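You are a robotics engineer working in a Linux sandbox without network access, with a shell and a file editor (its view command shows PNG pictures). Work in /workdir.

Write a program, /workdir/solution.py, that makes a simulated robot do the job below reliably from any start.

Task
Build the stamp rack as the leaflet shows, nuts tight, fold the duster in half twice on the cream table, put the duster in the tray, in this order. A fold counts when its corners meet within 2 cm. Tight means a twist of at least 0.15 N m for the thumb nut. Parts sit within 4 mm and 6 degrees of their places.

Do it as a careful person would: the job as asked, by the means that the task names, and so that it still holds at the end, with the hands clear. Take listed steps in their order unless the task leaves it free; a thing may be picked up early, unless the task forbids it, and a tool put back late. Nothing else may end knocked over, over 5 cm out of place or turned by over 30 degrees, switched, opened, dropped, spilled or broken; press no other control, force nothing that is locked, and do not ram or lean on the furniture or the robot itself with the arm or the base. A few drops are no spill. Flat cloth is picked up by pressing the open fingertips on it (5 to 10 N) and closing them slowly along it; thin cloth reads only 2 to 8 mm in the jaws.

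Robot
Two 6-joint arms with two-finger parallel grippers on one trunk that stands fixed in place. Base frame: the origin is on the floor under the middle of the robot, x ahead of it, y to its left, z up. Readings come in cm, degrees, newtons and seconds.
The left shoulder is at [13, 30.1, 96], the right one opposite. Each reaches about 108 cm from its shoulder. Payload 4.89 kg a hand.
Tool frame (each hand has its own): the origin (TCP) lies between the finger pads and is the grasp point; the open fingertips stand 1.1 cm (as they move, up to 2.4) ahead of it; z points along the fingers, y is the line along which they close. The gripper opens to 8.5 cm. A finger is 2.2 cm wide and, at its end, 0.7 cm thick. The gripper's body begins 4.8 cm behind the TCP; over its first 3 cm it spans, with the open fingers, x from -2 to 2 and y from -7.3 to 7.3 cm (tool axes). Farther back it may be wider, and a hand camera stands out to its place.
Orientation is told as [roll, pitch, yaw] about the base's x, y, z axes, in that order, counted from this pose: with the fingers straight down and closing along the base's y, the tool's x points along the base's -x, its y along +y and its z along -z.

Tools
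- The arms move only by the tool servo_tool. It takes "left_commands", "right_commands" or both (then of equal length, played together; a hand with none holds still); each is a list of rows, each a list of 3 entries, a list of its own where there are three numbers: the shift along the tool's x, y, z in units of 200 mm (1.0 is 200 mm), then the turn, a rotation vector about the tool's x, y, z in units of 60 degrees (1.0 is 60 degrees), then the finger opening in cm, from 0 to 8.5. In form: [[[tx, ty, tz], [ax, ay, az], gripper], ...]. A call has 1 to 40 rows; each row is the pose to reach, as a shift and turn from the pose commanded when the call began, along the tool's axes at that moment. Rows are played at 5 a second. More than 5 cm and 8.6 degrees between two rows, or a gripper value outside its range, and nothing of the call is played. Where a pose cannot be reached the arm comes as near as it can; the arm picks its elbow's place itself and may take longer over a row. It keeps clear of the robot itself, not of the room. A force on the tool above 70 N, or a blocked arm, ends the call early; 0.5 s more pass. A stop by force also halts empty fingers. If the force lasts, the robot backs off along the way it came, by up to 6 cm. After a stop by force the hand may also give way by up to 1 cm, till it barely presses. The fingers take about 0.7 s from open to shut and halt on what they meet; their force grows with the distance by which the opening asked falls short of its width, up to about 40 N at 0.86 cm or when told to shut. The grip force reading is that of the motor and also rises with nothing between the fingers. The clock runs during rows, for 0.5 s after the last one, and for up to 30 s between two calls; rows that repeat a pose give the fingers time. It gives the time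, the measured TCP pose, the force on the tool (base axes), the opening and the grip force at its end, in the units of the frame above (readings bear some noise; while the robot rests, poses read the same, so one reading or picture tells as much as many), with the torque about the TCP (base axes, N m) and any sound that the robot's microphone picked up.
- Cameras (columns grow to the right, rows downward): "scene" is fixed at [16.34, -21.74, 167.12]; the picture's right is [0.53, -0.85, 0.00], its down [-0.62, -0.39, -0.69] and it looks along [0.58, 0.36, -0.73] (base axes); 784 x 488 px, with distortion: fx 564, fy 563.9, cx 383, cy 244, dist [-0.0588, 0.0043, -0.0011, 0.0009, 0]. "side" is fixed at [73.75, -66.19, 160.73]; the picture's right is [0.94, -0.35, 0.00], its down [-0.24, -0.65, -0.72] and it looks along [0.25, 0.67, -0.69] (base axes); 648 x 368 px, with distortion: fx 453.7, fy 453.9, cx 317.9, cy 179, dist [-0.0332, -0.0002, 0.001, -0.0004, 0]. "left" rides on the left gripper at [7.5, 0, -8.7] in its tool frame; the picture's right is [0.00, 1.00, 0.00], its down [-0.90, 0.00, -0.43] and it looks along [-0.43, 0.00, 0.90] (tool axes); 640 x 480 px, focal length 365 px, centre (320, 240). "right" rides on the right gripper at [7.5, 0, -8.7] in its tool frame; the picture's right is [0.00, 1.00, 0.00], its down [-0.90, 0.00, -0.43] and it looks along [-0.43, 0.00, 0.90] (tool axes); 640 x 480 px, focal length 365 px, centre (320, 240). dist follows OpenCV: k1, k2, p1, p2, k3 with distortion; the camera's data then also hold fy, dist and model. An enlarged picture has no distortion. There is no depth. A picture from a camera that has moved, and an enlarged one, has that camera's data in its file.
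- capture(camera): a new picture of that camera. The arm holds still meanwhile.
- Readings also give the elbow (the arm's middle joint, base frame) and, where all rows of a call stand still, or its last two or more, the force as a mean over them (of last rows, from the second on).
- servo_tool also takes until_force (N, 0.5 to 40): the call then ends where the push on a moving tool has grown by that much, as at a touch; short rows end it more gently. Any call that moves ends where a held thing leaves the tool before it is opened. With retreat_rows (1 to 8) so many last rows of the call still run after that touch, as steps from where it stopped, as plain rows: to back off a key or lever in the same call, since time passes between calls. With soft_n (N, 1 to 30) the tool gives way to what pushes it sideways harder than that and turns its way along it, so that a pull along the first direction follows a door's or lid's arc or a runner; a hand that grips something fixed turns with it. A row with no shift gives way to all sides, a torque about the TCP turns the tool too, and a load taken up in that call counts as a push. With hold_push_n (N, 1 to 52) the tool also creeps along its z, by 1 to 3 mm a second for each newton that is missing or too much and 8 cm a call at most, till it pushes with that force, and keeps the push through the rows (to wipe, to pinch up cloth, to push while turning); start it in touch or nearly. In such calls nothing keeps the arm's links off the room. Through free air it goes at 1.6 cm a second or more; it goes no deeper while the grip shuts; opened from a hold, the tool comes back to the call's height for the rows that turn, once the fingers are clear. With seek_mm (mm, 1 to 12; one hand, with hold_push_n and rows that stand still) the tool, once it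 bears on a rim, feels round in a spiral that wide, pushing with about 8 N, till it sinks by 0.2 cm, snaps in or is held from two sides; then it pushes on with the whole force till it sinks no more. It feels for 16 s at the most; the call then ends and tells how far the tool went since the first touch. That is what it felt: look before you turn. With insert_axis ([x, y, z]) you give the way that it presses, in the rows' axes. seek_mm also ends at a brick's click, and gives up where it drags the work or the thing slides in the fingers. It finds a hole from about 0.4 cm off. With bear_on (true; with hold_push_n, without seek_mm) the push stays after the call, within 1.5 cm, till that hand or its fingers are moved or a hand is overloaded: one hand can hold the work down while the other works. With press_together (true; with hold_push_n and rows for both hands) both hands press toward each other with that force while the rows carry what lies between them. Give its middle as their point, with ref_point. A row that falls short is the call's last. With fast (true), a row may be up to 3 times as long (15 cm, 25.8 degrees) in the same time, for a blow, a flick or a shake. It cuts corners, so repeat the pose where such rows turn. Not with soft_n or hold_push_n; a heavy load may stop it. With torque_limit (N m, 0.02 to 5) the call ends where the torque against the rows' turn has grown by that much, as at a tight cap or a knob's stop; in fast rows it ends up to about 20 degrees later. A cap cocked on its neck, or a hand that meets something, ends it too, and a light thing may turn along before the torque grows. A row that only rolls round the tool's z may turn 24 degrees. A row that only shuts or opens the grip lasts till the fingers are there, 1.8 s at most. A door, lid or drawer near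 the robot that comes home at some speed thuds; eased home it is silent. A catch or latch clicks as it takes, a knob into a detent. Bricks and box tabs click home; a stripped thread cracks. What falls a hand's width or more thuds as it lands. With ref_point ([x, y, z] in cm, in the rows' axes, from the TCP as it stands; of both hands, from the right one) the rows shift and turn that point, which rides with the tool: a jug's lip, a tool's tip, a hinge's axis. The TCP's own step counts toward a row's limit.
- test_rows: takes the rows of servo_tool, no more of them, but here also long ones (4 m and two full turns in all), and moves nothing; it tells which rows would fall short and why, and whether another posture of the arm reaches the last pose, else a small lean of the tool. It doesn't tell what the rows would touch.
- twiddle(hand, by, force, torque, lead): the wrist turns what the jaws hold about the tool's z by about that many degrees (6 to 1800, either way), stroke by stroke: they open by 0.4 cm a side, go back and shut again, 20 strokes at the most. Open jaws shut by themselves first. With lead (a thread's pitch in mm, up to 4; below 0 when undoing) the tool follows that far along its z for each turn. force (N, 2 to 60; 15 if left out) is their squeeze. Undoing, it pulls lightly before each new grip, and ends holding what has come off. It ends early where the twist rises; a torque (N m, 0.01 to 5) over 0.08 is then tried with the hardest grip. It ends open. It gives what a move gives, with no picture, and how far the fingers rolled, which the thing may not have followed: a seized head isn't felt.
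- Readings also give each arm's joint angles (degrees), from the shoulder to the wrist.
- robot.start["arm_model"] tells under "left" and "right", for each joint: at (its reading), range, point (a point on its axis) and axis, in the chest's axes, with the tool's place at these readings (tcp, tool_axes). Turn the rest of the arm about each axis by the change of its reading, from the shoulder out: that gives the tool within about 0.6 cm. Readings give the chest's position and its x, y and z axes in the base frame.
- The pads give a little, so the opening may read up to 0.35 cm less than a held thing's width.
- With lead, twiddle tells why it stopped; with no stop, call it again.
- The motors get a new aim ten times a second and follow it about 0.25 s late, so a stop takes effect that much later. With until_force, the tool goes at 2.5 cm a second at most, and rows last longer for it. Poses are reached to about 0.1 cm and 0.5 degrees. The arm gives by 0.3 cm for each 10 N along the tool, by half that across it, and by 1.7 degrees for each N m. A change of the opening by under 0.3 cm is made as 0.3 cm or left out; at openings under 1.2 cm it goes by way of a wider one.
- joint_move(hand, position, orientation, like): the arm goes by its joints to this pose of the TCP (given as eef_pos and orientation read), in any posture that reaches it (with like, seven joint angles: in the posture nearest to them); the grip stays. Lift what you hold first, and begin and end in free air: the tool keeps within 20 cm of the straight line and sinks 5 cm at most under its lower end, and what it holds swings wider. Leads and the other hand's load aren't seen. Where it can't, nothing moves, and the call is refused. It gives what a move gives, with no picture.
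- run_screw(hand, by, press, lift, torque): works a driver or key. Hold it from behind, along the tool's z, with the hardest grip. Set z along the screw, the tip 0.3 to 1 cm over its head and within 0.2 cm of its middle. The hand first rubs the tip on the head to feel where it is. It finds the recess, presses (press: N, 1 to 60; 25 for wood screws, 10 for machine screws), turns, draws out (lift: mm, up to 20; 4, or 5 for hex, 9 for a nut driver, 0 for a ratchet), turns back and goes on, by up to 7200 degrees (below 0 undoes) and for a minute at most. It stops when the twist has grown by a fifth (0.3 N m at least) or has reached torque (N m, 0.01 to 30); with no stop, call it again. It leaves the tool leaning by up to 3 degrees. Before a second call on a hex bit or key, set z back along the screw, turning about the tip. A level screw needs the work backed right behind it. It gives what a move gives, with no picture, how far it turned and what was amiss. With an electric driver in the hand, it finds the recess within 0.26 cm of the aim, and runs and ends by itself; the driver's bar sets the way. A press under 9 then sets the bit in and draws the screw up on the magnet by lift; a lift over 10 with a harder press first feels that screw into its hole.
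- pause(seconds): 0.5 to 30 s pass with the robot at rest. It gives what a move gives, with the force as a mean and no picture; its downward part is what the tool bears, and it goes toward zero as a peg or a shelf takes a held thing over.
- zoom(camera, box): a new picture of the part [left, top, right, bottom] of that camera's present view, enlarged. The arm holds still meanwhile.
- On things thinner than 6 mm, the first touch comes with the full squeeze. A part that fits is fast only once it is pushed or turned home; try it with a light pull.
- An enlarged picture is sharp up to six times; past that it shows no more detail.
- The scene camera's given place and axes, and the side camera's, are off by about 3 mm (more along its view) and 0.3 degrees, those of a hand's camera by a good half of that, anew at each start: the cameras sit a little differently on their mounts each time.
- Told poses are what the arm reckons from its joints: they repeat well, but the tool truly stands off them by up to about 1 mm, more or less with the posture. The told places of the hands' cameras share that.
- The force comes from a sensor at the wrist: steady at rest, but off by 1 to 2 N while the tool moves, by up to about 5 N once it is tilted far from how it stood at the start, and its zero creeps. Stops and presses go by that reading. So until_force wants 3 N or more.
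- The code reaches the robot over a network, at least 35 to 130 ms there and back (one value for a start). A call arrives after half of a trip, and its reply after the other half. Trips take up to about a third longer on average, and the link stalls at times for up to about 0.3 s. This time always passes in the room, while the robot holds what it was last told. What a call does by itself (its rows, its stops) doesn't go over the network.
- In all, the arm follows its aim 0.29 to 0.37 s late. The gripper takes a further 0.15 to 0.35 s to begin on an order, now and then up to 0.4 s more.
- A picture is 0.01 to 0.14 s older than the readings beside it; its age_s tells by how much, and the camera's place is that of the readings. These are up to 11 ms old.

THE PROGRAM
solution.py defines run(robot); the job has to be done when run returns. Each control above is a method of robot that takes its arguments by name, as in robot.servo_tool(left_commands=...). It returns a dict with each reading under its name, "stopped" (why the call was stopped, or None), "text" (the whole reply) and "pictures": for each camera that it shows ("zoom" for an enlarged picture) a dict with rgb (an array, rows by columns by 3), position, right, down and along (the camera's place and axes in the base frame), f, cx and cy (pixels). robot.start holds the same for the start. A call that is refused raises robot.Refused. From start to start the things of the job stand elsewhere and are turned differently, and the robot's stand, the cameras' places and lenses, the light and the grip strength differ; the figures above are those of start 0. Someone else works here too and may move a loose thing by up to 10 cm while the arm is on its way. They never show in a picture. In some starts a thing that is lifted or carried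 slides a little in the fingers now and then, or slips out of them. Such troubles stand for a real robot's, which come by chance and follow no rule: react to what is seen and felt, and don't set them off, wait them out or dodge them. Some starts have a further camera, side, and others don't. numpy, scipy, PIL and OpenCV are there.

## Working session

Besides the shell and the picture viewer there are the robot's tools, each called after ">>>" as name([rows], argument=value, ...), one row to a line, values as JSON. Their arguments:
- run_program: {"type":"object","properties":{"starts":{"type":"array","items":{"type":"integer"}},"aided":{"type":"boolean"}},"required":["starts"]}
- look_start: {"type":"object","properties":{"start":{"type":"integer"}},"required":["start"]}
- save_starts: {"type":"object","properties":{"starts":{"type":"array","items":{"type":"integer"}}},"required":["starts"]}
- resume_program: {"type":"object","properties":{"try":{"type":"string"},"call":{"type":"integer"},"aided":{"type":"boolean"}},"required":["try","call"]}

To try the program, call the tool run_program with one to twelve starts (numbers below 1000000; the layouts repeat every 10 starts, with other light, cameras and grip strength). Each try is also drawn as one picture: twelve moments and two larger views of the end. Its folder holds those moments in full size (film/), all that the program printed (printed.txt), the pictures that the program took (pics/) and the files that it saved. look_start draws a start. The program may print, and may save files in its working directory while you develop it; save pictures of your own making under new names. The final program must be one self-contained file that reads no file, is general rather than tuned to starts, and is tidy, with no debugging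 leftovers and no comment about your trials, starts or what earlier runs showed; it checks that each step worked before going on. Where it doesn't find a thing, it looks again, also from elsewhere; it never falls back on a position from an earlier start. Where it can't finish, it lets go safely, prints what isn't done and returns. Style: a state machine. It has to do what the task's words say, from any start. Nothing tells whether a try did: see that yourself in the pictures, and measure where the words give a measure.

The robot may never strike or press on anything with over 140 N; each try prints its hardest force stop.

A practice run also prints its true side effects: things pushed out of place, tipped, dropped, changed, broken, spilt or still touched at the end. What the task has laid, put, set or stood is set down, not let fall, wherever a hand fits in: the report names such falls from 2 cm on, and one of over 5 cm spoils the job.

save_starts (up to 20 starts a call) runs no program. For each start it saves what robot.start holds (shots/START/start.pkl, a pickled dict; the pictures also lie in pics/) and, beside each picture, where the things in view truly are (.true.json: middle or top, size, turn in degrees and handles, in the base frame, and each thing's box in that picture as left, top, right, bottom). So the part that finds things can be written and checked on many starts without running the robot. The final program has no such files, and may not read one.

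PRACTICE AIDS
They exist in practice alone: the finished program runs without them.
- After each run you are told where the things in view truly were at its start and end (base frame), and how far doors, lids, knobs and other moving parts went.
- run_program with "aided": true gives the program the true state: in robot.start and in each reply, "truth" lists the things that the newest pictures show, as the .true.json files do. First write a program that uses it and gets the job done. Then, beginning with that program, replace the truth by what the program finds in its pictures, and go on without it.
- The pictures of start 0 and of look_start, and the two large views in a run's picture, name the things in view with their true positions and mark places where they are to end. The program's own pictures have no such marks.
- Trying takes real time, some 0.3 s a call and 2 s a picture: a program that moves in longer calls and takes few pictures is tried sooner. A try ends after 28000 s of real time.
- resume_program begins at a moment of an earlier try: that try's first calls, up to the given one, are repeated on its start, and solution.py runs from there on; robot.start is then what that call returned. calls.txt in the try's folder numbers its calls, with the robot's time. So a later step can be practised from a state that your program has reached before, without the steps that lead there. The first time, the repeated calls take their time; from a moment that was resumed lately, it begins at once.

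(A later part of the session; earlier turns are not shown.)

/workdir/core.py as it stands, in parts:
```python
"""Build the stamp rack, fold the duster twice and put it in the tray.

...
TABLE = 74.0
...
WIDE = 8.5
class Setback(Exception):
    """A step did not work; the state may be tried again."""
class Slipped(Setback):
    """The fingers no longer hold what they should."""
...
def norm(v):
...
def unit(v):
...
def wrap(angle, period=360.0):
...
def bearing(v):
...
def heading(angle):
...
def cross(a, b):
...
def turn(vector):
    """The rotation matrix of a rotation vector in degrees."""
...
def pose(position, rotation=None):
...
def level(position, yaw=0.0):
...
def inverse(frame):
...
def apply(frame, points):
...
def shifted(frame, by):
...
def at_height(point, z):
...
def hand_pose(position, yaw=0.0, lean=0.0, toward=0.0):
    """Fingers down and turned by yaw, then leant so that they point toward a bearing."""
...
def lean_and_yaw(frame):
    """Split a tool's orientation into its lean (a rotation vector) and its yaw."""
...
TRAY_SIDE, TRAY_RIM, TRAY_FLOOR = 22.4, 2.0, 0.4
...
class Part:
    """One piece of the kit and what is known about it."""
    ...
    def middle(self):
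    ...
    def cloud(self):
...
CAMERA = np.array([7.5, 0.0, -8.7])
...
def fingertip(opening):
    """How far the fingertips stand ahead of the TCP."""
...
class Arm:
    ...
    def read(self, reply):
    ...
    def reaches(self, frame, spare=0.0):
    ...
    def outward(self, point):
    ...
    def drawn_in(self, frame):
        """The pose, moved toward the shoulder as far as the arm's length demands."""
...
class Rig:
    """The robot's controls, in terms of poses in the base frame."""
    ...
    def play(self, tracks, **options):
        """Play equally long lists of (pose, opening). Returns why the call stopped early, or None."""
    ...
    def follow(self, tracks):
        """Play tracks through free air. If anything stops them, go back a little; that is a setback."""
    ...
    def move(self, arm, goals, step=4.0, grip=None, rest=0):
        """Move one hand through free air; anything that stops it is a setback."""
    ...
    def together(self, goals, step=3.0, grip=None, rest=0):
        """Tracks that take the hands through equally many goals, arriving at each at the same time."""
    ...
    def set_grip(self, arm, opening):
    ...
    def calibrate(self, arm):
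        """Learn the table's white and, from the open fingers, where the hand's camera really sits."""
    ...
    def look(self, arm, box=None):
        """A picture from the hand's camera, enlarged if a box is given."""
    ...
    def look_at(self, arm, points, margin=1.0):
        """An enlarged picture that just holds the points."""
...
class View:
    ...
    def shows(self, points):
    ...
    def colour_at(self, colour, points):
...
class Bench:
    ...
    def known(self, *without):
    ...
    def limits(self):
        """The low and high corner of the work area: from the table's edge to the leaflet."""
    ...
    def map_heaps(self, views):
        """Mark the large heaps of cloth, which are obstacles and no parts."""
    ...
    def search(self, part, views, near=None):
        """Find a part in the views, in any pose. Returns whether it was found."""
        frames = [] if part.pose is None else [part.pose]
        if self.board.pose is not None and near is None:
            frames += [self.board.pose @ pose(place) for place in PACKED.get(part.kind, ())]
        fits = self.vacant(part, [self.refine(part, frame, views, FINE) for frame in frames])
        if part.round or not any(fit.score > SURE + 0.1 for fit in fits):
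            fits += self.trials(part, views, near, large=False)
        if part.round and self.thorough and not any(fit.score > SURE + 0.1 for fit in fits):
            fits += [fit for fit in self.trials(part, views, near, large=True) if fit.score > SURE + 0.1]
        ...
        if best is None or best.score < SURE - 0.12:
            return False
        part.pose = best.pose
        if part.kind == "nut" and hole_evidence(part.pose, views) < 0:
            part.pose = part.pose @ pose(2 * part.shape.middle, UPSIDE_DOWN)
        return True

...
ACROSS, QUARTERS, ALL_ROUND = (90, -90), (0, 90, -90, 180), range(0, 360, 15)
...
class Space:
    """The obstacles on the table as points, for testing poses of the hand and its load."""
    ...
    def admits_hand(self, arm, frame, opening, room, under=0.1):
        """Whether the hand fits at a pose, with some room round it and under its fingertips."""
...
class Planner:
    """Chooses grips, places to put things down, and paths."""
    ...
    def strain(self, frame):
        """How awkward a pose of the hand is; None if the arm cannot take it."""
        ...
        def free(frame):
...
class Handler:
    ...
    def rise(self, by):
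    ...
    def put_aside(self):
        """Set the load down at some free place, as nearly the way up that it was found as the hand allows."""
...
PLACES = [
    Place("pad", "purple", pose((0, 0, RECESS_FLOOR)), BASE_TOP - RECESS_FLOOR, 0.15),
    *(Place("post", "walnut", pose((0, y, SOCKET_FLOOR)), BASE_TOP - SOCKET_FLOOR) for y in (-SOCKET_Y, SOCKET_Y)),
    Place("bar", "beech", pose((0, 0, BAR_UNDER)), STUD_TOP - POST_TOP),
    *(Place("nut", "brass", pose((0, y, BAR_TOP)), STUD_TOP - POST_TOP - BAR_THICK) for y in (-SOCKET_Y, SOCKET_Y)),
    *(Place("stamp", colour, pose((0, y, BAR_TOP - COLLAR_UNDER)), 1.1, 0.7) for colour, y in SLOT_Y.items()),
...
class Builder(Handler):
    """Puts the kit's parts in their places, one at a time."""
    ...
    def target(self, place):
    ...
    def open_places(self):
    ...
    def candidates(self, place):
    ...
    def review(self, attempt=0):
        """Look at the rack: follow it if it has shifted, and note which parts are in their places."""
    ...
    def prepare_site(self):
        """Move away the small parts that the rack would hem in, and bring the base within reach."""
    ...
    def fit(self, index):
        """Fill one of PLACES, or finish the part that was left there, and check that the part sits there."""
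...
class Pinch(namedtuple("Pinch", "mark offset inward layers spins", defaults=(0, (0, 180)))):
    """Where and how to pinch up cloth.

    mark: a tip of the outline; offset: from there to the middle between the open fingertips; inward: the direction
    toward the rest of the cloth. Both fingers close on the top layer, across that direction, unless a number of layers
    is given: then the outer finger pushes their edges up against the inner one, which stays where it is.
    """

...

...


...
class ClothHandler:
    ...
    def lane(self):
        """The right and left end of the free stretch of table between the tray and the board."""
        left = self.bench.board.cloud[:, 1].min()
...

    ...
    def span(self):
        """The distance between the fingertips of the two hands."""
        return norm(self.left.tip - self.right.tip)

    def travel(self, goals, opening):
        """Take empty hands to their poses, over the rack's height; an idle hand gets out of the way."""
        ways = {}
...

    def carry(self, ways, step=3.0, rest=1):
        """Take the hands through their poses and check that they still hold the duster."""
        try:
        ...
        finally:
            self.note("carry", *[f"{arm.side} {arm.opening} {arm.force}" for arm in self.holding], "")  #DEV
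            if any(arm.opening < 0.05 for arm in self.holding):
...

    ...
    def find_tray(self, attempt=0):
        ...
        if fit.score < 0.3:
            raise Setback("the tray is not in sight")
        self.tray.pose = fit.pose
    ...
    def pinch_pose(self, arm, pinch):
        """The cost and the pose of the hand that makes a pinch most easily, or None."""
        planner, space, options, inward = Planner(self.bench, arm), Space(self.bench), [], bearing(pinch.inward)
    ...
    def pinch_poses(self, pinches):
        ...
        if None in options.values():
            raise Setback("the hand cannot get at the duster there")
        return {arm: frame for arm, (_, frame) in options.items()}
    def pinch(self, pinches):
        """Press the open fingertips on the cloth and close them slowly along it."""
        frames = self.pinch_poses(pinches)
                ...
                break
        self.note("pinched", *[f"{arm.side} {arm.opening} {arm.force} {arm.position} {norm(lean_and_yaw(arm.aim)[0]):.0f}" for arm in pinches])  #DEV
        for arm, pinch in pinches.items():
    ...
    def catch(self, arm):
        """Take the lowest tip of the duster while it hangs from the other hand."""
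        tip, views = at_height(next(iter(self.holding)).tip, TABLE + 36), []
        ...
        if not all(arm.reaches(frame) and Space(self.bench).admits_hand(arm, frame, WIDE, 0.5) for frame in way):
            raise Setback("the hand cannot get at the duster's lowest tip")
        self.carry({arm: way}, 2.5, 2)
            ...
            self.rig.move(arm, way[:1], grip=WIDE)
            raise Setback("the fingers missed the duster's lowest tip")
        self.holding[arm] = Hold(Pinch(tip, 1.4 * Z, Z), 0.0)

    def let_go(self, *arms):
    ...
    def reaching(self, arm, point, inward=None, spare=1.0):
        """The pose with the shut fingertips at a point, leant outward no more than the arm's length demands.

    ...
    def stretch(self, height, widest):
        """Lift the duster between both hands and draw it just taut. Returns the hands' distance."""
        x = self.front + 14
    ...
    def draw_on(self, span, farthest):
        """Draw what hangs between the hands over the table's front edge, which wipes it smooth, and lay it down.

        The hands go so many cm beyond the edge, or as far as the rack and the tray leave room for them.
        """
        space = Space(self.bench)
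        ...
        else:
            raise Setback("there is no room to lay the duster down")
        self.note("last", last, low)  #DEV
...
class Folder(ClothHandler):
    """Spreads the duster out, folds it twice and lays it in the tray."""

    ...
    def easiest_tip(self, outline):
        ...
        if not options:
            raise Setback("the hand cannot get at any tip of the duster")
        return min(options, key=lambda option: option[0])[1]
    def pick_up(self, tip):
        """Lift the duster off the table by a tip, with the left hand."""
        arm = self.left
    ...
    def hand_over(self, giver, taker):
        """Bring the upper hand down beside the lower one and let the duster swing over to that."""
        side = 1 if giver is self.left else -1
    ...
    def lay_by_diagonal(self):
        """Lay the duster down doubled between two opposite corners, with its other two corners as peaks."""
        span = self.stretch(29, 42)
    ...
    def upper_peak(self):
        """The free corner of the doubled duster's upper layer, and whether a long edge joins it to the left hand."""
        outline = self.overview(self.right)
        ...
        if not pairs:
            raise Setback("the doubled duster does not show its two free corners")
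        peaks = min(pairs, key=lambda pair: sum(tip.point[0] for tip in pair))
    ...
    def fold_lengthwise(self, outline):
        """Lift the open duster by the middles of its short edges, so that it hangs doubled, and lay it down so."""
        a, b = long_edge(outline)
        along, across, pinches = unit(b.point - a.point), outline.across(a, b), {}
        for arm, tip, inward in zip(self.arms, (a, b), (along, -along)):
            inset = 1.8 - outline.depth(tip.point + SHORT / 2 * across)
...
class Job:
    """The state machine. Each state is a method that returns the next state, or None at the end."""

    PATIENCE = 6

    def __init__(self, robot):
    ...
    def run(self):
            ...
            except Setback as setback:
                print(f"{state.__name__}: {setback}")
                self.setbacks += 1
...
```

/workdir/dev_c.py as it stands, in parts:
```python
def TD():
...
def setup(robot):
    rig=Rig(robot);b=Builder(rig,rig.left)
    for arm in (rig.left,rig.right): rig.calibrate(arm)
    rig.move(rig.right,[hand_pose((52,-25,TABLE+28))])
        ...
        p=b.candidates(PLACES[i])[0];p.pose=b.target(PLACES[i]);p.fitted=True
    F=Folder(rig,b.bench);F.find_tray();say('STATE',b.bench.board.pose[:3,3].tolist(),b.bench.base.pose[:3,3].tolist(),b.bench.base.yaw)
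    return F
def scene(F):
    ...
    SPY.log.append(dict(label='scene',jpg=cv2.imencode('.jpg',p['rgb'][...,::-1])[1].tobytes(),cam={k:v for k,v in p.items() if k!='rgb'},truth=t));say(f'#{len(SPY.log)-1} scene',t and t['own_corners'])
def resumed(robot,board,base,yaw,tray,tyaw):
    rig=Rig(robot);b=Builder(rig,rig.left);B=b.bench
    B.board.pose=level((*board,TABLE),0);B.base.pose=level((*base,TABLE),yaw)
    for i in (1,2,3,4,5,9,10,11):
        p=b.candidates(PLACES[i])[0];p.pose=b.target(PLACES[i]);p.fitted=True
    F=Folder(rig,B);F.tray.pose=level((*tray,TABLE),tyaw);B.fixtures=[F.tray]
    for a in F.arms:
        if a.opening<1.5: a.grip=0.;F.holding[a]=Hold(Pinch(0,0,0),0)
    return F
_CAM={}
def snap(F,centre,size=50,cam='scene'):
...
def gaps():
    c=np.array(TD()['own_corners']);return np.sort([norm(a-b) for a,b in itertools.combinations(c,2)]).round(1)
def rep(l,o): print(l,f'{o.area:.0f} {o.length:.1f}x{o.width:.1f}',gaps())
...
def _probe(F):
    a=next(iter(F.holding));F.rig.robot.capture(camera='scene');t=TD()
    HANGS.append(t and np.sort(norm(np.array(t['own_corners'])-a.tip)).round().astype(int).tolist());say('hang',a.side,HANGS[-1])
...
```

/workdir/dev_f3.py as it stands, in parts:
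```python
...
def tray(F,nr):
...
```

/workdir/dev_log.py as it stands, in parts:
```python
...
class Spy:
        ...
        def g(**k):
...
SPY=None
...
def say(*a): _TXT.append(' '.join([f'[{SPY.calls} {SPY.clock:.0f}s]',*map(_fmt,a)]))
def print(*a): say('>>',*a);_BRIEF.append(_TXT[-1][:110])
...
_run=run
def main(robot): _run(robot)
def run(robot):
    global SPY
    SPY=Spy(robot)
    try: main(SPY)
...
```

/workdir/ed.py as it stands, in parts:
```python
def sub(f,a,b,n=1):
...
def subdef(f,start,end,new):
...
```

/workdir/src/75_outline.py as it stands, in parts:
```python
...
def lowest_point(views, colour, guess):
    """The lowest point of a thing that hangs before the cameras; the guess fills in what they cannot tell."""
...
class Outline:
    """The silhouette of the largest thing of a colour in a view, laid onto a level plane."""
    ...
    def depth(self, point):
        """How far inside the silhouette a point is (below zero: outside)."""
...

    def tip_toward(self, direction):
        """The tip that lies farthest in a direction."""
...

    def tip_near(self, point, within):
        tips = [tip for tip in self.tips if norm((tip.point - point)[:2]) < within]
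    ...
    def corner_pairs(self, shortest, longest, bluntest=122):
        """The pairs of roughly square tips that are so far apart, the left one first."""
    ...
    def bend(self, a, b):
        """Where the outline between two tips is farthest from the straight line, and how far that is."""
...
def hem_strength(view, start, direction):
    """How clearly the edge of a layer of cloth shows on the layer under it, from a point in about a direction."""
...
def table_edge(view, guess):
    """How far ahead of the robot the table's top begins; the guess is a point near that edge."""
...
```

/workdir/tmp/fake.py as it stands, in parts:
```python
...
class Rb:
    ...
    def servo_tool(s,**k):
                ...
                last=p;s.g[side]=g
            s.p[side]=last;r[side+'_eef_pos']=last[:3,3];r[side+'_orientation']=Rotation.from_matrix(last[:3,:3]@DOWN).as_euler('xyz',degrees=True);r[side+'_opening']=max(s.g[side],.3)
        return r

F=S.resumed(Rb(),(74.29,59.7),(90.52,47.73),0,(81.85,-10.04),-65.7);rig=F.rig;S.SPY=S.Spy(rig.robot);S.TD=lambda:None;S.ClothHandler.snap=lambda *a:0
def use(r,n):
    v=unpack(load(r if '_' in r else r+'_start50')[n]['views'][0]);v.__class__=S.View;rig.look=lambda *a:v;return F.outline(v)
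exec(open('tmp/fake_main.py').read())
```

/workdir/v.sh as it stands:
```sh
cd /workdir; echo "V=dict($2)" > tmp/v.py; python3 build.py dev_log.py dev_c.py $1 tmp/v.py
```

```bash
cd /workdir; export PYTHONPATH=$PYTHONPATH:/workdir
cat >> src/75_outline.py <<'E'


def find_square(view, colour, side, guess, within):
    """The level pose of a square thing near a guessed one, and the share of it that shows."""
    steps = np.arange(-within - side / 2, within + side / 2, side / 63)
    local = np.stack([*np.meshgrid(steps, steps), np.zeros((len(steps),) * 2)], -1)
    found = []
    for angle in range(-45, 45, 3):
        frame = guess @ level((0, 0, 0), angle)
        points = apply(frame, local)
        votes = view.shows(points) * (view.colour_at(colour, points) - view.colour_at("table", points))
        scores = cv2.blur(votes, (63, 63), borderType=cv2.BORDER_CONSTANT) - norm(local) / 1000 - abs(angle) / 5000
        found.append((pose(points.reshape(-1, 3)[scores.argmax()], frame[:3, :3]), scores.max()))
    return max(found, key=lambda entry: entry[1])
E
python3 - <<'E'
from ed import *
subdef('75','    def tip_toward','    def tip_near','')
E
cat > src/80_cloth.py <<'E'
# ---------------------------------------------------------------- handling cloth

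LONG, SHORT, LAYER = 35.4, 24.3, 0.12
GATHER = 5.0


class Pinch(namedtuple("Pinch", "mark offset inward spins")):
    """Where and how to pinch up cloth.

    mark: a tip of the outline; offset: from there to the middle between the open fingertips; inward: the direction
    toward the rest of the cloth; spins: the yaws that the hand may take, counted from that direction.
    """

    @property
    def point(self):
        return self.mark + self.offset

    @property
    def scoops(self):
        """Whether the outer finger pushes the cloth's edge up against the inner one, which stays where it is."""
        return self.spins == ACROSS

    def drift(self, closing):
        """How the hand moves while the fingers close by so much."""
        return self.inward * closing / 2 * self.scoops


def tip_pinch(tip):
    return Pinch(tip.point, 3.2 * tip.inward, tip.inward, (0, 180))


def corner_pinch(tip):
    return Pinch(tip.point, 0.5 * tip.inward, tip.inward, ACROSS)


def tips_at(point, yaw=0.0, lean=0.0, toward=0.0):
    """Like hand_pose, with the shut fingertips at the point."""
    return hand_pose(point, yaw, lean, toward) @ pose(-Z * fingertip(0))


class ClothHandler:
    """Finds, grips, shakes and lays down the duster with both hands."""

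    def __init__(self, rig, bench):
        self.rig, self.bench = rig, bench
        self.left, self.right = self.arms = rig.left, rig.right
        self.tray = Part("tray", "blue")
        self.front = None
        # For each hand that holds the duster, its yaw while the duster hangs between the two.
        self.holding = {}

    @property
    def lane(self):
        """The right and left end of the free stretch of table between the tray and the board."""
        left = self.bench.board.cloud[:, 1].min()
        return max(left - 46, -999 if self.tray.pose is None else self.tray.cloud[:, 1].max()), left

    @property
    def span(self):
        """The distance between the fingertips of the two hands."""
        return norm(self.left.tip - self.right.tip)

    def side(self, arm):
        return 1 if arm is self.left else -1

    def other(self, arm):
        return self.right if arm is self.left else self.left

    def travel(self, goals, opening):
        """Take empty hands to their poses, over the rack's height; an idle hand gets out of the way."""
        ways = {}
        for arm in filter(lambda arm: arm not in self.holding, self.arms):
            y = self.lane[1] + 8 if arm is self.left else self.lane[0] - 20
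            goal = goals.get(arm, hand_pose((self.front - 1, y, TABLE + 24)))
            height = max(min(arm.aim[2, 3], goal[2, 3]), TABLE + 18)
            ends = [shifted(end, Z * max(height - end[2, 3], 0)) for end in (arm.aim, goal)]
            far = norm((goal[:3, 3] - arm.aim[:3, 3])[:2]) > 6
            ways[arm] = [arm.drawn_in(frame) for frame in (ends if far else [arm.aim, goal]) + [goal]]
        self.rig.follow(self.rig.together(ways, 4.5, opening, rest=1))

    def carry(self, ways, step=3.0, rest=1):
        """Take the hands through their poses and check that they still hold the duster."""
        try:
            self.rig.follow(self.rig.together(ways, step, rest=rest))
        finally:
            self.note("carry", *[f"{arm.side} {arm.opening} {arm.force}" for arm in self.holding], "")  #DEV
            self.check_hold()

    def check_hold(self):
        held = {arm: yaw for arm, yaw in self.holding.items() if arm.opening > 0.4 * LAYER}
        if len(held) < len(self.holding):
            self.holding = held
            raise Slipped("the duster is not in the fingers")

    def outline(self, view, z=TABLE + 0.2):
        rack = [part for part in self.bench.known() if part.colour in ("walnut", "red")]
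        try:  #DEV
            outline = None; outline = Outline(view, "red", z, rack)  #DEV
        finally:  #DEV
            self.draw(view, outline)  #DEV
        return Outline(view, "red", z, rack)

    def look_down(self, arm, x, y, height):
        """A picture from above a place, which is so far beyond the table's front edge."""
        self.travel({arm: hand_pose((self.front + x, y, TABLE + height))}, WIDE)
        return self.rig.look(arm)

    def find_front(self):
        """Measure where the table's front edge is."""
        self.front, y = self.bench.limits[0][0], np.mean(self.lane)
        self.front = table_edge(self.look_down(self.left, 6, y, 30), (self.front, y))
        self.note("front", self.front)  #DEV

    def find_tray(self, attempt=0):
        y = self.bench.board.middle[1] - 70 + (0, -12, 12)[attempt % 3]
        self.update_tray(self.look_down(self.right, 16, y, 44), level((self.front + 20, y, TABLE)), 0.6)

    def update_tray(self, view, guess, share):
        """Find the tray in a view that shows at least some share of it. Returns how far it is from the guess."""
        frame, shown = find_square(view, "blue", TRAY_SIDE, shifted(guess, TRAY_RIM * Z), 20)
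        self.note("tray", frame[:3, 3], bearing(frame[:3, 0]), shown); self.draw(view, None)  #DEV
        if shown < share:
            raise Setback("the tray is not in sight")
        self.tray.pose = shifted(frame, -TRAY_RIM * Z)
        self.bench.fixtures = [self.tray]
        return norm(apply(self.tray.pose, self.tray.shape.hull) - apply(guess, self.tray.shape.hull)).max()

    def pinch_pose(self, arm, pinch):
        """The cost and the pose of the hand that makes a pinch most easily, or None."""
        pressing = [pinch.inward] if pinch.scoops else [cross(Z, pinch.inward), cross(pinch.inward, Z)]
        if min(pinch.point[0] + GATHER / 2 * finger[0] for finger in pressing) < self.front + 0.5:
            return None
        planner, space, options, inward = Planner(self.bench, arm), Space(self.bench), [], bearing(pinch.inward)
        for spin, slant in itertools.product(pinch.spins, (0, 12, -12, 24, -24, 36, -36)):
            frame = hand_pose(pinch.point, inward + spin, 1.3 * pinch.scoops, inward) @ pose(0, turn(Y * slant))
            frame = frame @ pose((0.75 * np.sign(slant), 0, -fingertip(GATHER)))
            way = [shifted(frame, by) for by in (0.6 * Z, 0.6 * Z + pinch.drift(GATHER), 7 * Z)]
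            strains = [planner.strain(at) for at in way]
            if None not in strains and all(space.admits_hand(arm, at, GATHER, 0.5) for at in way):
                options.append((max(strains) + abs(slant) / 2, frame))
        return min(options, key=lambda option: option[0], default=None)

    def pinch_poses(self, pinches):
        options = {arm: self.pinch_pose(arm, pinch) for arm, pinch in pinches.items()}
        if None in options.values():
            raise Setback("the hand cannot get at the duster there")
        return {arm: frame for arm, (_, frame) in options.items()}

    def pinch(self, pinches):
        """Press the open fingertips on the cloth and close them slowly along it."""
        frames = self.pinch_poses(pinches)
        self.carry({arm: [shifted(frame, 1.5 * Z)] for arm, frame in frames.items()}, 2.5, 0)
        self.rig.play(self.rig.together({arm: [shifted(frame, -0.2 * Z)] for arm, frame in frames.items()}, 0.45),
                      until_force=6)
        self.note("touch", *[f"{arm.side} {arm.force} {arm.torque} {arm.position - frames[arm][:3, 3]} {lean_and_yaw(arm.pose)[0]}" for arm in pinches])  #DEV
        for _ in range(4):
            tracks = {}
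            for arm, pinch in pinches.items():
                first = min(arm.opening, GATHER)
                gaps = [first] * 5 + list(np.linspace(first, min(first, 0.9), 11)) + [0.0]
                tracks[arm] = [(shifted(arm.aim, pinch.drift(first - gap))
                                @ pose(Z * (fingertip(first) - fingertip(gap))), order)
                               for gap, order in zip(gaps, gaps[1:] + [0.0])]
            if not self.rig.play(tracks, hold_push_n=8):
                break
        self.note("pinched", *[f"{arm.side} {arm.opening} {arm.force} {arm.position} {norm(lean_and_yaw(arm.aim)[0]):.0f}" for arm in pinches])  #DEV
        for arm, pinch in pinches.items():
            spin = wrap(lean_and_yaw(arm.aim)[1] - bearing(pinch.inward))
            self.holding[arm] = spin if pinch.scoops else spin - 90 * self.side(arm)
        self.carry({arm: [shifted(arm.aim, 2.0 * Z + 0.6 * pinch.inward)] for arm, pinch in pinches.items()}, 1.0)

    def take(self, pinches, within=3.0):
        """Go to the pinches, set them right by a look from close by, and make them."""
        height = max(7.0, *(norm(pinch.offset) - 3 for pinch in pinches.values()))
        self.travel({arm: shifted(frame, height * Z) for arm, frame in self.pinch_poses(pinches).items()}, GATHER)
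        self.pinch({arm: pinch._replace(mark=self.outline(self.rig.look(arm)).tip_near(pinch.mark, within).point)
                    for arm, pinch in pinches.items()})

    def clamp(self, arm, y, yaw, layers):
        """Grip the layers that stick out over the table's front edge, with one finger under them."""
        shut, gaps = tips_at((self.front - 0.2, y, TABLE + 0.1), yaw, 55), (7, 6, 5, 4, 3, 2, 1.2, 0, 0, 0)
        frames = [shifted(shut @ pose(Z * (fingertip(0) - fingertip(gap))), X * abs(shut[0, 1]) * gap / 2)
                  for gap in gaps]
        self.rig.move(arm, [shifted(shut, (-10, -14, 8))], 4.5, gaps[0])
        self.carry({arm: [shifted(frames[0], (-7, 0, -1)), frames[0]]})
        self.draw(self.rig.look(arm), None)  #DEV
        self.rig.play({arm: zip(frames, gaps[1:] + (0,))})
        self.note("clamped", arm.opening, arm.force); self.draw(self.rig.look(arm), None)  #DEV
        self.holding[arm] = yaw
        self.check_hold()
        if arm.opening < (layers - 0.6) * LAYER:
            raise Setback("the duster's corners do not all lie together")

    def catch(self, arm):
        """Take the lowest tip of the duster while it hangs from the other hand."""
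        tip, views = at_height(self.other(arm).tip, TABLE + 36), []
        toward = arm.outward(tip) + 8 * self.side(arm)
        for yaw in (toward, toward - 15, toward + 15):
            eye = at_height(tip - 24 * heading(yaw), max(tip[2] - 2, TABLE + 14))
            self.travel({arm: hand_pose(eye, yaw, 65, yaw) @ pose(-CAMERA)}, WIDE)
            self.check_hold()
            views.append(self.rig.look(arm))
            self.draw(views[-1], None)  #DEV
            tip = lowest_point(views[1:] or views, "red", tip)
        way = [hand_pose(tip + 1.4 * Z - back * heading(toward), toward, 80, toward) for back in (9.0, 0.5)]
        if not all(arm.reaches(frame) and Space(self.bench).admits_hand(arm, frame, WIDE, 0.5) for frame in way):
            raise Setback("the hand cannot get at the duster's lowest tip")
        self.carry({arm: way}, 2.5, 2)
        self.rig.set_grip(arm, 0.0)
        self.note("caught", arm.opening, self.span)  #DEV
        if arm.opening < 0.4 * LAYER:
            self.rig.move(arm, way[:1], grip=WIDE)
            raise Setback("the fingers missed the duster's lowest tip")
        self.holding[arm] = -90 * self.side(arm)

    def let_go(self, *arms):
        """Open these hands, or all that hold the duster, and draw them back."""
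        arms = arms or list(self.holding)
        self.holding = {arm: yaw for arm, yaw in self.holding.items() if arm not in arms}
        self.rig.play({arm: [(arm.aim, gap) for gap in (1.3, 1.5, 2.9, 4.4, 5.8, 5.8)] for arm in arms})
        self.carry({arm: [arm.drawn_in(arm.aim @ pose(-6 * Z))] for arm in arms}, 2.0, 0)

    def slip_off(self, arm, *shifts):
        """Open a hand a little and draw it off the cloth's edge."""
        del self.holding[arm]
        self.rig.set_grip(arm, 1.7)
        self.carry({arm: [arm.drawn_in(shifted(arm.aim, shift)) for shift in shifts]}, 1.5, 0)

    def reaching(self, arm, point, yaw=None, spare=1.0):
        """The pose with the shut fingertips at a point, leant outward no more than the arm's length demands."""
        yaw = self.holding[arm] if yaw is None else yaw
        for lean, twist in itertools.product(range(0, 80, 5), (0, 15, -15)):
            frame = tips_at(point, yaw + twist, lean, arm.outward(point))
            if arm.reaches(frame, spare):
                break
        return frame

    def shake(self, arm):
        """Swing a hand to and fro, so that folds fall out of what hangs from it."""
        shifts = (7, 7, -7, -7) * 3 + (0,) * 4
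        self.rig.play({arm: [(shifted(arm.aim, shift * Y), 0.0) for shift in shifts]}, fast=True)

    def abreast(self, x, height, span):
        """The poses of both hands side by side over the lane, so far beyond the table's front edge."""
        y = min(np.mean(self.lane), self.lane[1] - span / 2 - 3)
        return {arm: self.reaching(arm, (self.front + x, y + self.side(arm) * span / 2, TABLE + height))
                for arm in self.arms}

    def carry_both(self, stages, step=3.0, rest=1):
        self.carry({arm: [stage[arm] for stage in stages] for arm in self.arms}, step, rest)

    def stretch(self, height, widest):
        """Lift the duster between both hands and draw it just taut. Returns the hands' distance."""
        raised = {arm: arm.drawn_in(shifted(arm.aim, Z * max(TABLE + 10 - arm.tip[2], 0))) for arm in self.arms}
        self.carry_both([raised, self.abreast(15, height, max(self.span - 2.5, 21))], 4.0)
        apart = {arm: [frame] for arm, frame in self.abreast(15, height, widest).items()}
        self.rig.play(self.rig.together(apart, 0.25), until_force=4)
        self.check_hold()
        pull = max(self.right.force[1] - self.left.force[1], 0) / 2
        span = self.span - min(pull / 6, 1.5)
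        self.note("taut", self.span, pull, span)  #DEV
        self.carry_both([self.abreast(15, height, span - 0.6)], rest=0)
        return span

    def draw_on(self, span, farthest):
        """Draw what hangs between the hands over the table's front edge, which wipes it smooth, and lay it down.

        The hands go so many cm beyond the edge, or as far as the rack and the tray leave room for them.
        """
        space = Space(self.bench)
        for last, low in itertools.product(np.arange(farthest, min(farthest - 0.1, 15), -0.5), (1.2, 2.8)):
            if all(space.admits_hand(arm, shifted(frame, up * Z), GATHER + 0.8, 0.7) for up in (0, 3, 6)
                   for arm, frame in self.abreast(last, low, span).items()):
                break
        else:
            raise Setback("there is no room to lay the duster down")
        self.note("last", last, low)  #DEV
        way = (-11, self.left.tip[2] - TABLE - 1), (-11, 13), (-5.5, 7), (last - 5, 4), (last, low)
        stages = [self.abreast(x, height, span) for x, height in way]
        self.carry_both(stages[:3], 3.5, 0)
        self.carry_both(stages[3:], 2.0)

    def set_down(self):
        """Lay whatever the hands hold on the lane, well clear of the table's edge, and let go."""
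        if len(self.holding) > 1:
            self.let_go(self.right)
        self.travel({}, WIDE)
        for arm in list(self.holding):
            height = max(arm.tip[2], TABLE + 6)
            way = [(self.front + x, np.mean(self.lane), z) for x, z in ((14, height), (19, TABLE + 3))]
            self.carry({arm: [self.reaching(arm, point) for point in [at_height(arm.tip, height), *way]]})
            self.let_go()

    def note(self, *a): pass  #DEV
    def draw(self, *a): pass  #DEV
    def probe(self, *a): pass  #DEV
E
cat > src/85_fold.py <<'E'
# ---------------------------------------------------------------- the duster

# How far the folded duster's corners stick out over the table's edge, so that a finger gets under them.
OVERHANG = 2.0


def long_edge(outline):
    """The two corners of the near long edge, if that shows clearly."""
    def flaws(pair):
        a, b = pair
        return (outline.bend(a, b)[1] + abs(norm(a.point - b.point) - LONG)
                + sum(abs(tip.angle - 90) + abs(tip.sharpness - 80) for tip in pair) / 30)

    pairs = [(a, b) for a, b in outline.corner_pairs(31, LONG + 1.5)
             if outline.bend(a, b)[1] < 4.5 and outline.across(a, b)[0] > 0.6 and outline.area > 0.58 * LONG * SHORT]
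    return min(pairs, key=flaws, default=None)


def flat_depth(outline):
    """How far from its near long edge the duster lies quite flat and in one layer."""
    edge = long_edge(outline)
    if edge is None or outline.area < 0.82 * LONG * SHORT:
        return 0.0
    a, b = edge
    if norm(a.point - b.point) < LONG - 1.3 or outline.bend(a, b)[1] > 1.5:
        return 0.0
    for reach in np.arange(0, SHORT, 0.5):
        if max(abs(outline.depth(tip.point + reach * outline.across(a, b))) for tip in edge) > 1.6:
            return reach
    return SHORT


def check_size(outline, length, width, slack):
    """It is a setback unless the outline is a full rectangle of about this size."""
    if (max(abs(outline.length - length), abs(outline.width - width)) > slack
            or outline.area < (length - slack / 2) * (width - slack / 2)):
        raise Setback(f"the folded duster is out of shape ({outline.length:.1f} by {outline.width:.1f} cm)")


class Folder(ClothHandler):
    """Spreads the duster out, folds it twice and lays it in the tray."""

    def __init__(self, rig, bench):
        super().__init__(rig, bench)
        self.tried = []
        self.doubled = False

    def survey(self, attempt=0):
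        """The whole outline of the duster on the table; the hand looks from several places if it has to."""
        lookouts = [(12, 0), (22, 0), (4, 0), (16, -20), (16, 20)]
        for x, y in lookouts[attempt % 2:]:
            try:
                outline = self.outline(self.look_down(self.left, x, np.mean(self.lane) + y, 46))
            except Setback:
                continue
            if outline.free.mean() > 0.98:
                return outline
        raise Setback("the duster is not in sight")

    def easiest_pinch(self, outline):
        """The pinch at the tip that is most like a corner and handy for the left hand.

        Tips that failed before come last. A duster that is still folded is scooped up by its top layer.
        """
        options = []
        for tip in outline.tips:
            pinch = corner_pinch(tip) if self.doubled else tip_pinch(tip)
            option = self.pinch_pose(self.left, pinch)
            if option:
                cost = 5 * tip.point[0] * self.doubled + 100 * sum(norm(tip.point - point) < 3 for point in self.tried)
                options.append((cost + option[0] / 5 + abs(tip.angle - 100) + abs(tip.sharpness - 73), pinch))
        if not options:
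            self.doubled = False
            raise Setback("the hand cannot get at any tip of the duster")
        return min(options, key=lambda option: option[0])[1]

    def pick_up(self, pinch):
        """Lift the duster off the table by a tip, with the left hand."""
        arm = self.left
        self.tried.append(pinch.mark)
        self.take({arm: pinch}, 4.0)
        self.tried, self.doubled = [], False
        start = at_height(arm.position, TABLE + 22) - 6 * heading(arm.outward(arm.position))
        self.carry({arm: [self.reaching(arm, start, lean_and_yaw(arm.aim)[1], 5.0)]}, 4.0, 0)

    def dangle(self, arm):
        """Let the duster hang clear of the table from one hand."""
        self.carry({arm: [self.reaching(arm, (self.front + 14, self.lane[1] - 30, TABLE + 57), spare=5.0)]}, 4.0)
        self.probe()  #DEV

    def hand_over(self, giver):
        """Bring the upper hand down beside the lower one and let the duster swing over to that."""
        point = self.other(giver).tip + max(self.span, 20) * (0.75 * self.side(giver) * Y + 0.45 * Z)
        self.carry({giver: [self.reaching(giver, point)]}, 4.0, 0)
        self.let_go(giver)

    def lay_by_diagonal(self):
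        """Lay the duster down doubled between two opposite corners, with its other two corners as peaks."""
        self.draw_on(self.stretch(29, 42) - 0.3, 23)
        self.let_go(self.right)

    def upper_peak(self):
        """The free corner of the doubled duster's upper layer, and whether a long edge joins it to the left hand."""
        outline = self.outline(self.look_down(self.right, 12, np.mean(self.lane) - 14, 46))
        pairs = [(a, b) for a, b in outline.corner_pairs(7, 25, 145) if max(a.point[0], b.point[0]) < self.front + 14]
        if not pairs:
            raise Setback("the doubled duster does not show its two free corners")
        peaks = min(pairs, key=lambda pair: sum(tip.point[0] for tip in pair))
        notch = outline.bend(*peaks)[0]
        view = self.rig.look_at(self.right, [notch + 3 * X], 8.0)
        left, right = (hem_strength(view, notch, notch - tip.point) for tip in peaks)
        self.note("hems", 1000 * left, 1000 * right); self.draw(view, None)  #DEV
        return peaks[int(right > left)], right > left

    def edge_pinches(self, outline):
        """Pinches at both corners of the near long edge, if that shows and the hands can get at it."""
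        pinches = dict(zip(self.arms, map(corner_pinch, long_edge(outline) or ())))
        return pinches if all(self.pinch_pose(*entry) for entry in pinches.items()) else {}

    def lay_open(self, pinches):
        """Take hold of a long edge by its corners, hang the duster by it and lay it down."""
        self.take(pinches)
        self.draw_on(self.stretch(33, 35), 26)
        self.let_go()

    def fold_lengthwise(self, outline):
        """Lift the open duster by the middles of its short edges, so that it hangs doubled, and lay it down so.

        The left hand keeps hold of its end of the crease.
        """
        a, b = long_edge(outline)
        across, pinches = outline.across(a, b), {}
        for arm, tip, other, spins in ((self.left, a, b, (0,)), (self.right, b, a, (0, 180))):
            inward, inset = unit(other.point - tip.point), 1.8 - outline.depth(tip.point + SHORT / 2 * across)
            pinches[arm] = Pinch(tip.point, SHORT / 2 * across + inset * inward, inward, spins)
        self.take(pinches, 2.0)
        self.doubled = True
        self.draw_on(self.stretch(19, 34), (SHORT - GATHER) / 2 + 0.3 - OVERHANG)
        self.let_go(self.right)

    def ends(self, outline):
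        """Where the right and the left end of the folded duster cross the table's front edge."""
        crossing = outline.points[np.abs(outline.points[:, 0] - self.front - 0.8) < 0.6, 1]
        if len(crossing) == 0:
            raise Setback("the folded duster does not reach the table's edge")
        return crossing.min(), crossing.max()

    def look_at_strip(self):
        outline = self.outline(self.look_down(self.right, 6, self.left.tip[1] - 27, 32))
        self.report("strip", outline)  #DEV
        check_size(outline, LONG + 0.3, SHORT / 2, 1.4)
        return self.ends(outline)

    def fold_across(self, right_end, left_end):
        """Turn the strip's left end over onto its right end, by the crease and by the two corners."""
        left, right = self.arms
        self.clamp(right, left_end - 1.6, 90, 2)
        starts = {arm: at_height(arm.tip, TABLE + 1.5) for arm in self.arms}
        shifts = {arm: np.array([0.3 * (arm is right), right_end + left_end + 0.4 - 2 * arm.tip[1], 0.3])
                  for arm in self.arms}
        yaws, stages = {left: lean_and_yaw(left.aim)[1], right: 90}, []
        for share, height, lean, angle in ((0.03, 3, 0, 15), (0.15, 6, 10, 55), (0.37, 8, 20, 110),
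                                           (0.6, 7, 20, 150), (0.85, 3, 20, 175), (1, 0, 20, 180)):
            stages.append({arm: tips_at(starts[arm] + share * shifts[arm] + height * Z,
                                        yaws[arm] + self.side(arm) * angle, -lean if arm is left else 55)
                           for arm in self.arms})
        self.carry_both(stages, 1.5, 2)
        self.draw(self.rig.look(left), None)  #DEV
        self.slip_off(right, (-4, 0, 0), (-8, 0, 4))
        self.slip_off(left, (3, 0, 0.3), (4, 0, 6))

    def look_at_packet(self):
        outline = self.outline(self.look_down(self.left, 8, self.left.tip[1] + 7, 18), TABLE + 0.5)
        self.report("packet", outline)  #DEV
        check_size(outline, LONG / 2, SHORT / 2 + 0.2, 1.6)
        return self.ends(outline)[0]

    def over_tray(self, back, height, lean):
        """The right hand's pose on the line along which it lays the folded duster in the tray."""
        toward = wrap(self.tray.yaw - 15, 90) + 15
        point = apply(level(self.tray.pose[:3, 3], toward), (-2.2, -6.8, height) + back * heading(55))
        return tips_at(point, toward - 90, lean, toward)

    def put_in_tray(self, right_end):
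        """Take the folded duster by its four corners, so that they stay together, and lay it in the tray."""
        arm = self.right
        self.find_tray()
        self.clamp(arm, right_end + 1.8, -90, 4)
        self.carry({arm: [tips_at(arm.tip + (4, 5, 10), -90, 40), tips_at(arm.tip + (8, 5, 24), -90, 25)]}, 2.0, 0)
        for _ in range(4):
            self.carry({arm: [self.over_tray(19, 25, 25)]}, 2.5, 2)
            if self.update_tray(self.rig.look(arm), self.tray.pose, 0.02) < 2.5:
                break
        self.carry({arm: [self.over_tray(*stage) for stage in ((19, 20, 25), (13.5, 14, 30), (6, 8, 38), (0, 2.7, 42))]},
                   1.5)
        self.draw(self.rig.look(arm), None)  #DEV
        self.slip_off(arm, -8 * arm.aim[:3, 2])

    def look_in_tray(self):
        x, y = self.tray.middle[:2]
        view = self.look_down(self.right, x - self.front, y, 32)
        self.update_tray(view, self.tray.pose, 0.1)
        outline = self.outline(view, TABLE + 0.9)
        self.report("tray", outline)  #DEV
        if np.abs(apply(inverse(self.tray.pose), outline.points)[:, :2]).max() > TRAY_SIDE / 2 + 1.5:
            raise Setback("the duster hangs over the tray's rim")
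        check_size(outline, LONG / 2, SHORT / 2 + 0.2, 2.4)

    def report(self, *a): pass  #DEV
E
cat > src/90_job.py <<'E'
# ---------------------------------------------------------------- the job

class Job:
    """The state machine. Each state is a method that returns the next state, or None at the end.

    A state that raises a Setback leads to the fallback state, until the setbacks outnumber the patience.
    """

    def __init__(self, robot):
        self.rig = Rig(robot)
        self.builder = Builder(self.rig, self.rig.left)
        self.folder = Folder(self.rig, self.builder.bench)
        self.undone = ["build the stamp rack", "fold the duster twice", "put the duster in the tray"]
        self.fallback, self.patience, self.setbacks = self.prepare, 8, 0
        self.outline = self.pinches = self.ends = None
        self.catches = self.spreads = 0

    def run(self, state):
        while state:
            self.trace(state.__name__)  #DEV
            try:
                state = state()
            except Setback as setback:
                print(f"{state.__name__}: {setback}")
                self.setbacks += 1
                if self.setbacks <= self.patience:
                    state = self.fallback
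                else:
                    state = self.give_up if self.setbacks <= self.patience + 3 else None
        print(f"Not done: {', '.join(self.undone)}." if self.undone else "The job is done.")

    def prepare(self):
        rig = self.rig
        for arm in (rig.left, rig.right):
            rig.calibrate(arm)
        rig.move(rig.right, [hand_pose((52, -25, TABLE + 28))])
        self.fallback = self.regroup
        return self.survey

    # The rack

    def regroup(self):
        self.builder.rise(4.0)
        self.builder.check_hold()
        if self.builder.load:
            self.builder.put_aside()
        return self.survey

    def survey(self):
        self.builder.survey(max(self.setbacks - 1, 0))
        return self.check_rack if self.builder.filled or self.setbacks else self.place_base

    def place_base(self):
        self.builder.prepare_site()
        return self.assemble

    def assemble(self):
        index = self.builder.open_places[0]
        self.builder.fit(index)
        self.setbacks = 0
        return self.check_rack if PLACES[index].kind == "nut" or not self.builder.open_places else self.assemble

    def check_rack(self):
        self.builder.review(max(self.setbacks - 1, 0))
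        if not self.builder.open_places:
            return self.leave_rack
        return self.assemble if self.builder.filled or self.builder.unfinished else self.place_base

    def leave_rack(self):
        del self.undone[0]
        self.builder.bench.map_heaps([])
        self.fallback, self.patience, self.setbacks = self.measure_table, 20, 0
        return self.measure_table

    # Spreading the duster: hung by any point, its lowest tip is a corner; hung by a corner, it is the opposite one.

    def measure_table(self):
        self.folder.find_front()
        self.folder.find_tray(self.setbacks)
        self.fallback = self.set_duster_down
        return self.inspect_duster

    def set_duster_down(self):
        self.folder.set_down()
        return self.inspect_duster

    def inspect_duster(self):
        folder = self.folder
        self.outline = folder.survey(self.setbacks)
        folder.report(f"view {flat_depth(self.outline):.0f}", self.outline)  #DEV
        self.pinches = folder.edge_pinches(self.outline) if self.spreads < 5 else {}
        if flat_depth(self.outline) >= (SHORT if self.pinches and self.spreads < 3 else SHORT - 4):
            return self.fold_once
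        if self.pinches:
            return self.spread
        self.pinches = {folder.left: folder.easiest_pinch(self.outline)}
        return self.lift_duster

    def lift_duster(self):
        self.folder.pick_up(self.pinches[self.folder.left])
        self.catches = self.spreads = 0
        return self.catch_corner

    def catch_corner(self):
        folder = self.folder
        upper, = folder.holding
        self.catches += 1
        if self.catches > 6:
            raise Setback("the duster does not hang by a corner")
        folder.dangle(upper)
        if self.catches > 2:
            folder.shake(upper)
        if not folder.catch(folder.other(upper)):
            return self.catch_corner
        if self.catches > 1 and folder.span > (LONG - 0.5 if self.catches < 5 else SHORT):
            return self.find_long_edge
        folder.hand_over(upper)
        return self.catch_corner

    def find_long_edge(self):
        folder = self.folder
        folder.doubled = max(arm.opening for arm in folder.arms) > 2.5 * LAYER
        folder.lay_by_diagonal()
        peak, joined = folder.upper_peak()
        if joined:
            self.pinches = {folder.right: corner_pinch(peak)}
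            return self.spread
        folder.let_go()
        self.setbacks += 1
        self.pinches = {folder.left: tip_pinch(peak)}
        return self.lift_duster if self.setbacks <= self.patience else self.give_up

    def spread(self):
        self.spreads += 1
        self.folder.lay_open(self.pinches)
        return self.inspect_duster

    # Folding the duster and putting it away

    def fold_once(self):
        self.folder.fold_lengthwise(self.outline)
        self.ends = self.folder.look_at_strip()
        return self.fold_twice

    def fold_twice(self):
        self.folder.fold_across(*self.ends)
        self.ends = self.folder.look_at_packet()
        return self.stow

    def stow(self):
        self.folder.put_in_tray(self.ends[0])
        self.folder.look_in_tray()
        self.undone = []
        self.fallback = self.stand_clear
        return self.stand_clear

    def stand_clear(self):
        self.folder.travel({}, WIDE)

    def give_up(self):
        """Set down whatever is in the hands."""
        if self.folder.front is None:
            self.regroup()
        else:
            self.folder.set_down()

    def trace(self, *a): pass  #DEV


def run(robot):
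    job = Job(robot)
    job.run(job.prepare)
E
python3 - <<'E'
from ed import *
sub('85',"        return self.ends(outline)[0]","        return self.ends(outline)")
sub('80','''            raise Setback("the fingers missed the duster's lowest tip")
        self.holding[arm] = -90 * self.side(arm)
''','''            return False
        self.holding[arm] = -90 * self.side(arm)
        return True
''')
sub('80','while it hangs from the other hand."""','while it hangs from the other hand. Returns whether the fingers got it."""')
sub('90',"self.builder.bench.map_heaps([])","self.builder.bench.heaps = np.zeros((0, 3))")
s=open('dev_c.py').read()
s=s.replace("    rig=Rig(robot);b=Builder(rig,rig.left)\n    for arm","    J=Job(robot);rig=J.rig;b=J.builder\n    for arm")
s=s.replace("    F=Folder(rig,b.bench);F.find_tray();say('STATE'","    say('STATE'").replace("b.bench.base.yaw)\n    return F","b.bench.base.yaw)\n    return J")
i=s.index('def resumed');j=s.index('_CAM={}')
s=s[:i]+'''def resumed(robot,board,base,yaw,tray,tyaw):
    J=Job(robot);b=J.builder;B=b.bench
    B.board.pose=level((*board,TABLE),0);B.base.pose=level((*base,TABLE),yaw)
    for i in (1,2,3,4,5,9,10,11):
        p=b.candidates(PLACES[i])[0];p.pose=b.target(PLACES[i]);p.fitted=True
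    F=J.folder;F.tray.pose=level((*tray,TABLE),tyaw);B.fixtures=[F.tray];F.front=58.5 if board[0]<77 else 63.5;J.leave_rack();J.fallback=J.set_duster_down
    for a in F.arms:
        if a.opening<1.5: a.grip=0.;F.holding[a]=lean_and_yaw(a.aim)[1]
    return J
'''+s[j:]+'''Folder.report=lambda s,l,o:rep(l,o);Job.trace=lambda s,n:say('==',n)
'''
s=s.replace("    c=np.array(TD()['own_corners']);return np.sort","    if not TD(): return ''\n    c=np.array(TD()['own_corners']);return np.sort")
s=s.replace("    a=next(iter(F.holding));F.rig","    if not SPY.r.start.get('truth'): return\n    a=next(iter(F.holding));F.rig")
open('dev_c.py','w').write(s)
open('dev_g.py','w').write('''def main(robot):
    SPY.wall=1500
    J=setup(robot);J.run(J.leave_rack)
''')
s=open('tmp/fake.py').read();s=s[:s.index('F=S.resumed')].replace("r[side+'_opening']=max(s.g[side],.3)","r[side+'_opening']=max(s.g[side],.5)")+'''
S.TD=lambda:None;S.print=lambda *a:0;S.ClothHandler.draw=lambda *a:0;S.ClothHandler.probe=lambda *a:0
LAY=[(98.5,29,82.2,-10,-65),(103.5,24,81.7,-15.4,-84),(98.5,24,77.7,-13.8,-51),(103.5,19,85.1,-16.9,-79),(103.5,19,86.6,-19.5,-107),(98.5,19,78.1,-20.2,-84),(98.5,24,78.1,-15.1,-103),(98.5,29,80,-9.5,-87),(98.5,34,76.2,-5.1,-70),(98.5,24,81.6,-14.4,-73)]
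exec(open('tmp/fake_main.py').read())
'''
open('tmp/fake.py','w').write(s)
open('tmp/fake_main.py','w').write('''
for k,(tx,ty,x,y,a) in enumerate(LAY):
    J=S.resumed(Rb(),(tx-24,ty+31),(tx-6,ty+18),0,(x,y),a);F=J.folder;L,R=F.arms;S.SPY=S.Spy(F.rig.robot);F.rig.look=lambda *a:0;F.update_tray=lambda *a:0;print('layout',k)
    F.look_down(L,6,np.mean(F.lane),30);F.find_tray();F.look_down(L,12,np.mean(F.lane),46)
    m=np.array([F.front+12,np.mean(F.lane),74.2]);P={L:S.Pinch(m,16*Y,-Y,(0,)),R:S.Pinch(m,-16*Y,Y,(0,180))}
    F.travel({a:shifted(f,9*Z) for a,f in F.pinch_poses(P).items()},5.);F.pinch(P)
    F.draw_on(F.stretch(19,32),8);F.let_go(R);F.look_down(R,6,L.tip[1]-27,32);e=L.tip[1]-33.6,L.tip[1]+1.8;print(' flip')
    F.fold_across(*e);F.look_down(L,8,L.tip[1]+7,18);print(' tray');F.put_in_tray(e[0]);F.look_down(R,x-F.front,y,32);J.stand_clear()
''')
E
python3 build.py dev_log.py dev_c.py dev_g.py; python3 tmp/fake.py 2>&1 | tr '\n' ' ' | cut -c1-2500
```

```text
layout 0  flip unreach right [56.63 42.64 74.71] unreach right [58.96 42.64 75.04] unreach right [58.96 42.64 75.04] unreach right [58.96 42.64 75.04] unreach right [58.46 42.64 75.19] unreach right [58.01 42.64 75.31] unreach right [57.6  42.64 75.39] unreach right [57.23 42.64 75.45] unreach right [56.89 42.64 75.49] unreach right [56.65 42.64 75.49] unreach right [56.34 42.64 75.48] unreach right [56.34 42.64 75.48] unreach right [56.34 42.64 75.48]  tray layout 1  flip  tray layout 2  flip  tray layout 3  flip  tray layout 4  flip  tray layout 5  flip  tray layout 6  flip  tray layout 7  flip unreach right [58.96 41.34 75.04] unreach right [58.96 41.34 75.04] unreach right [58.96 41.34 75.04]  tray layout 8  flip unreach right [51.03 44.99 75.61] unreach right [51.96 47.33 74.04] unreach right [54.3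  47.33 74.37] unreach right [56.63 47.33 74.71] unreach right [58.96 47.33 75.04] unreach right [58.96 47.33 75.04] unreach right [58.96 47.33 75.04] unreach right [58.46 47.33 75.19] unreach right [58.01 47.33 75.31] unreach right [57.6  47.33 75.39] unreach right [57.23 47.33 75.45] unreach right [56.89 47.33 75.49] unreach right [56.65 47.33 75.49] unreach right [56.34 47.33 75.48] unreach right [56.34 47.33 75.48] unreach right [56.34 47.33 75.48] unreach right [56.34 47.09 76.58] unreach right [56.34 46.85 77.68] unreach right [56.34 46.61 78.78] unreach right [56.34 46.37 79.88] unreach right [56.35 45.74 80.39] unreach right [56.36 45.1  80.9 ] unreach right [56.36 44.47 81.4 ] unreach right [56.37 43.83 81.91]  tray layout 9  flip  tray 
```

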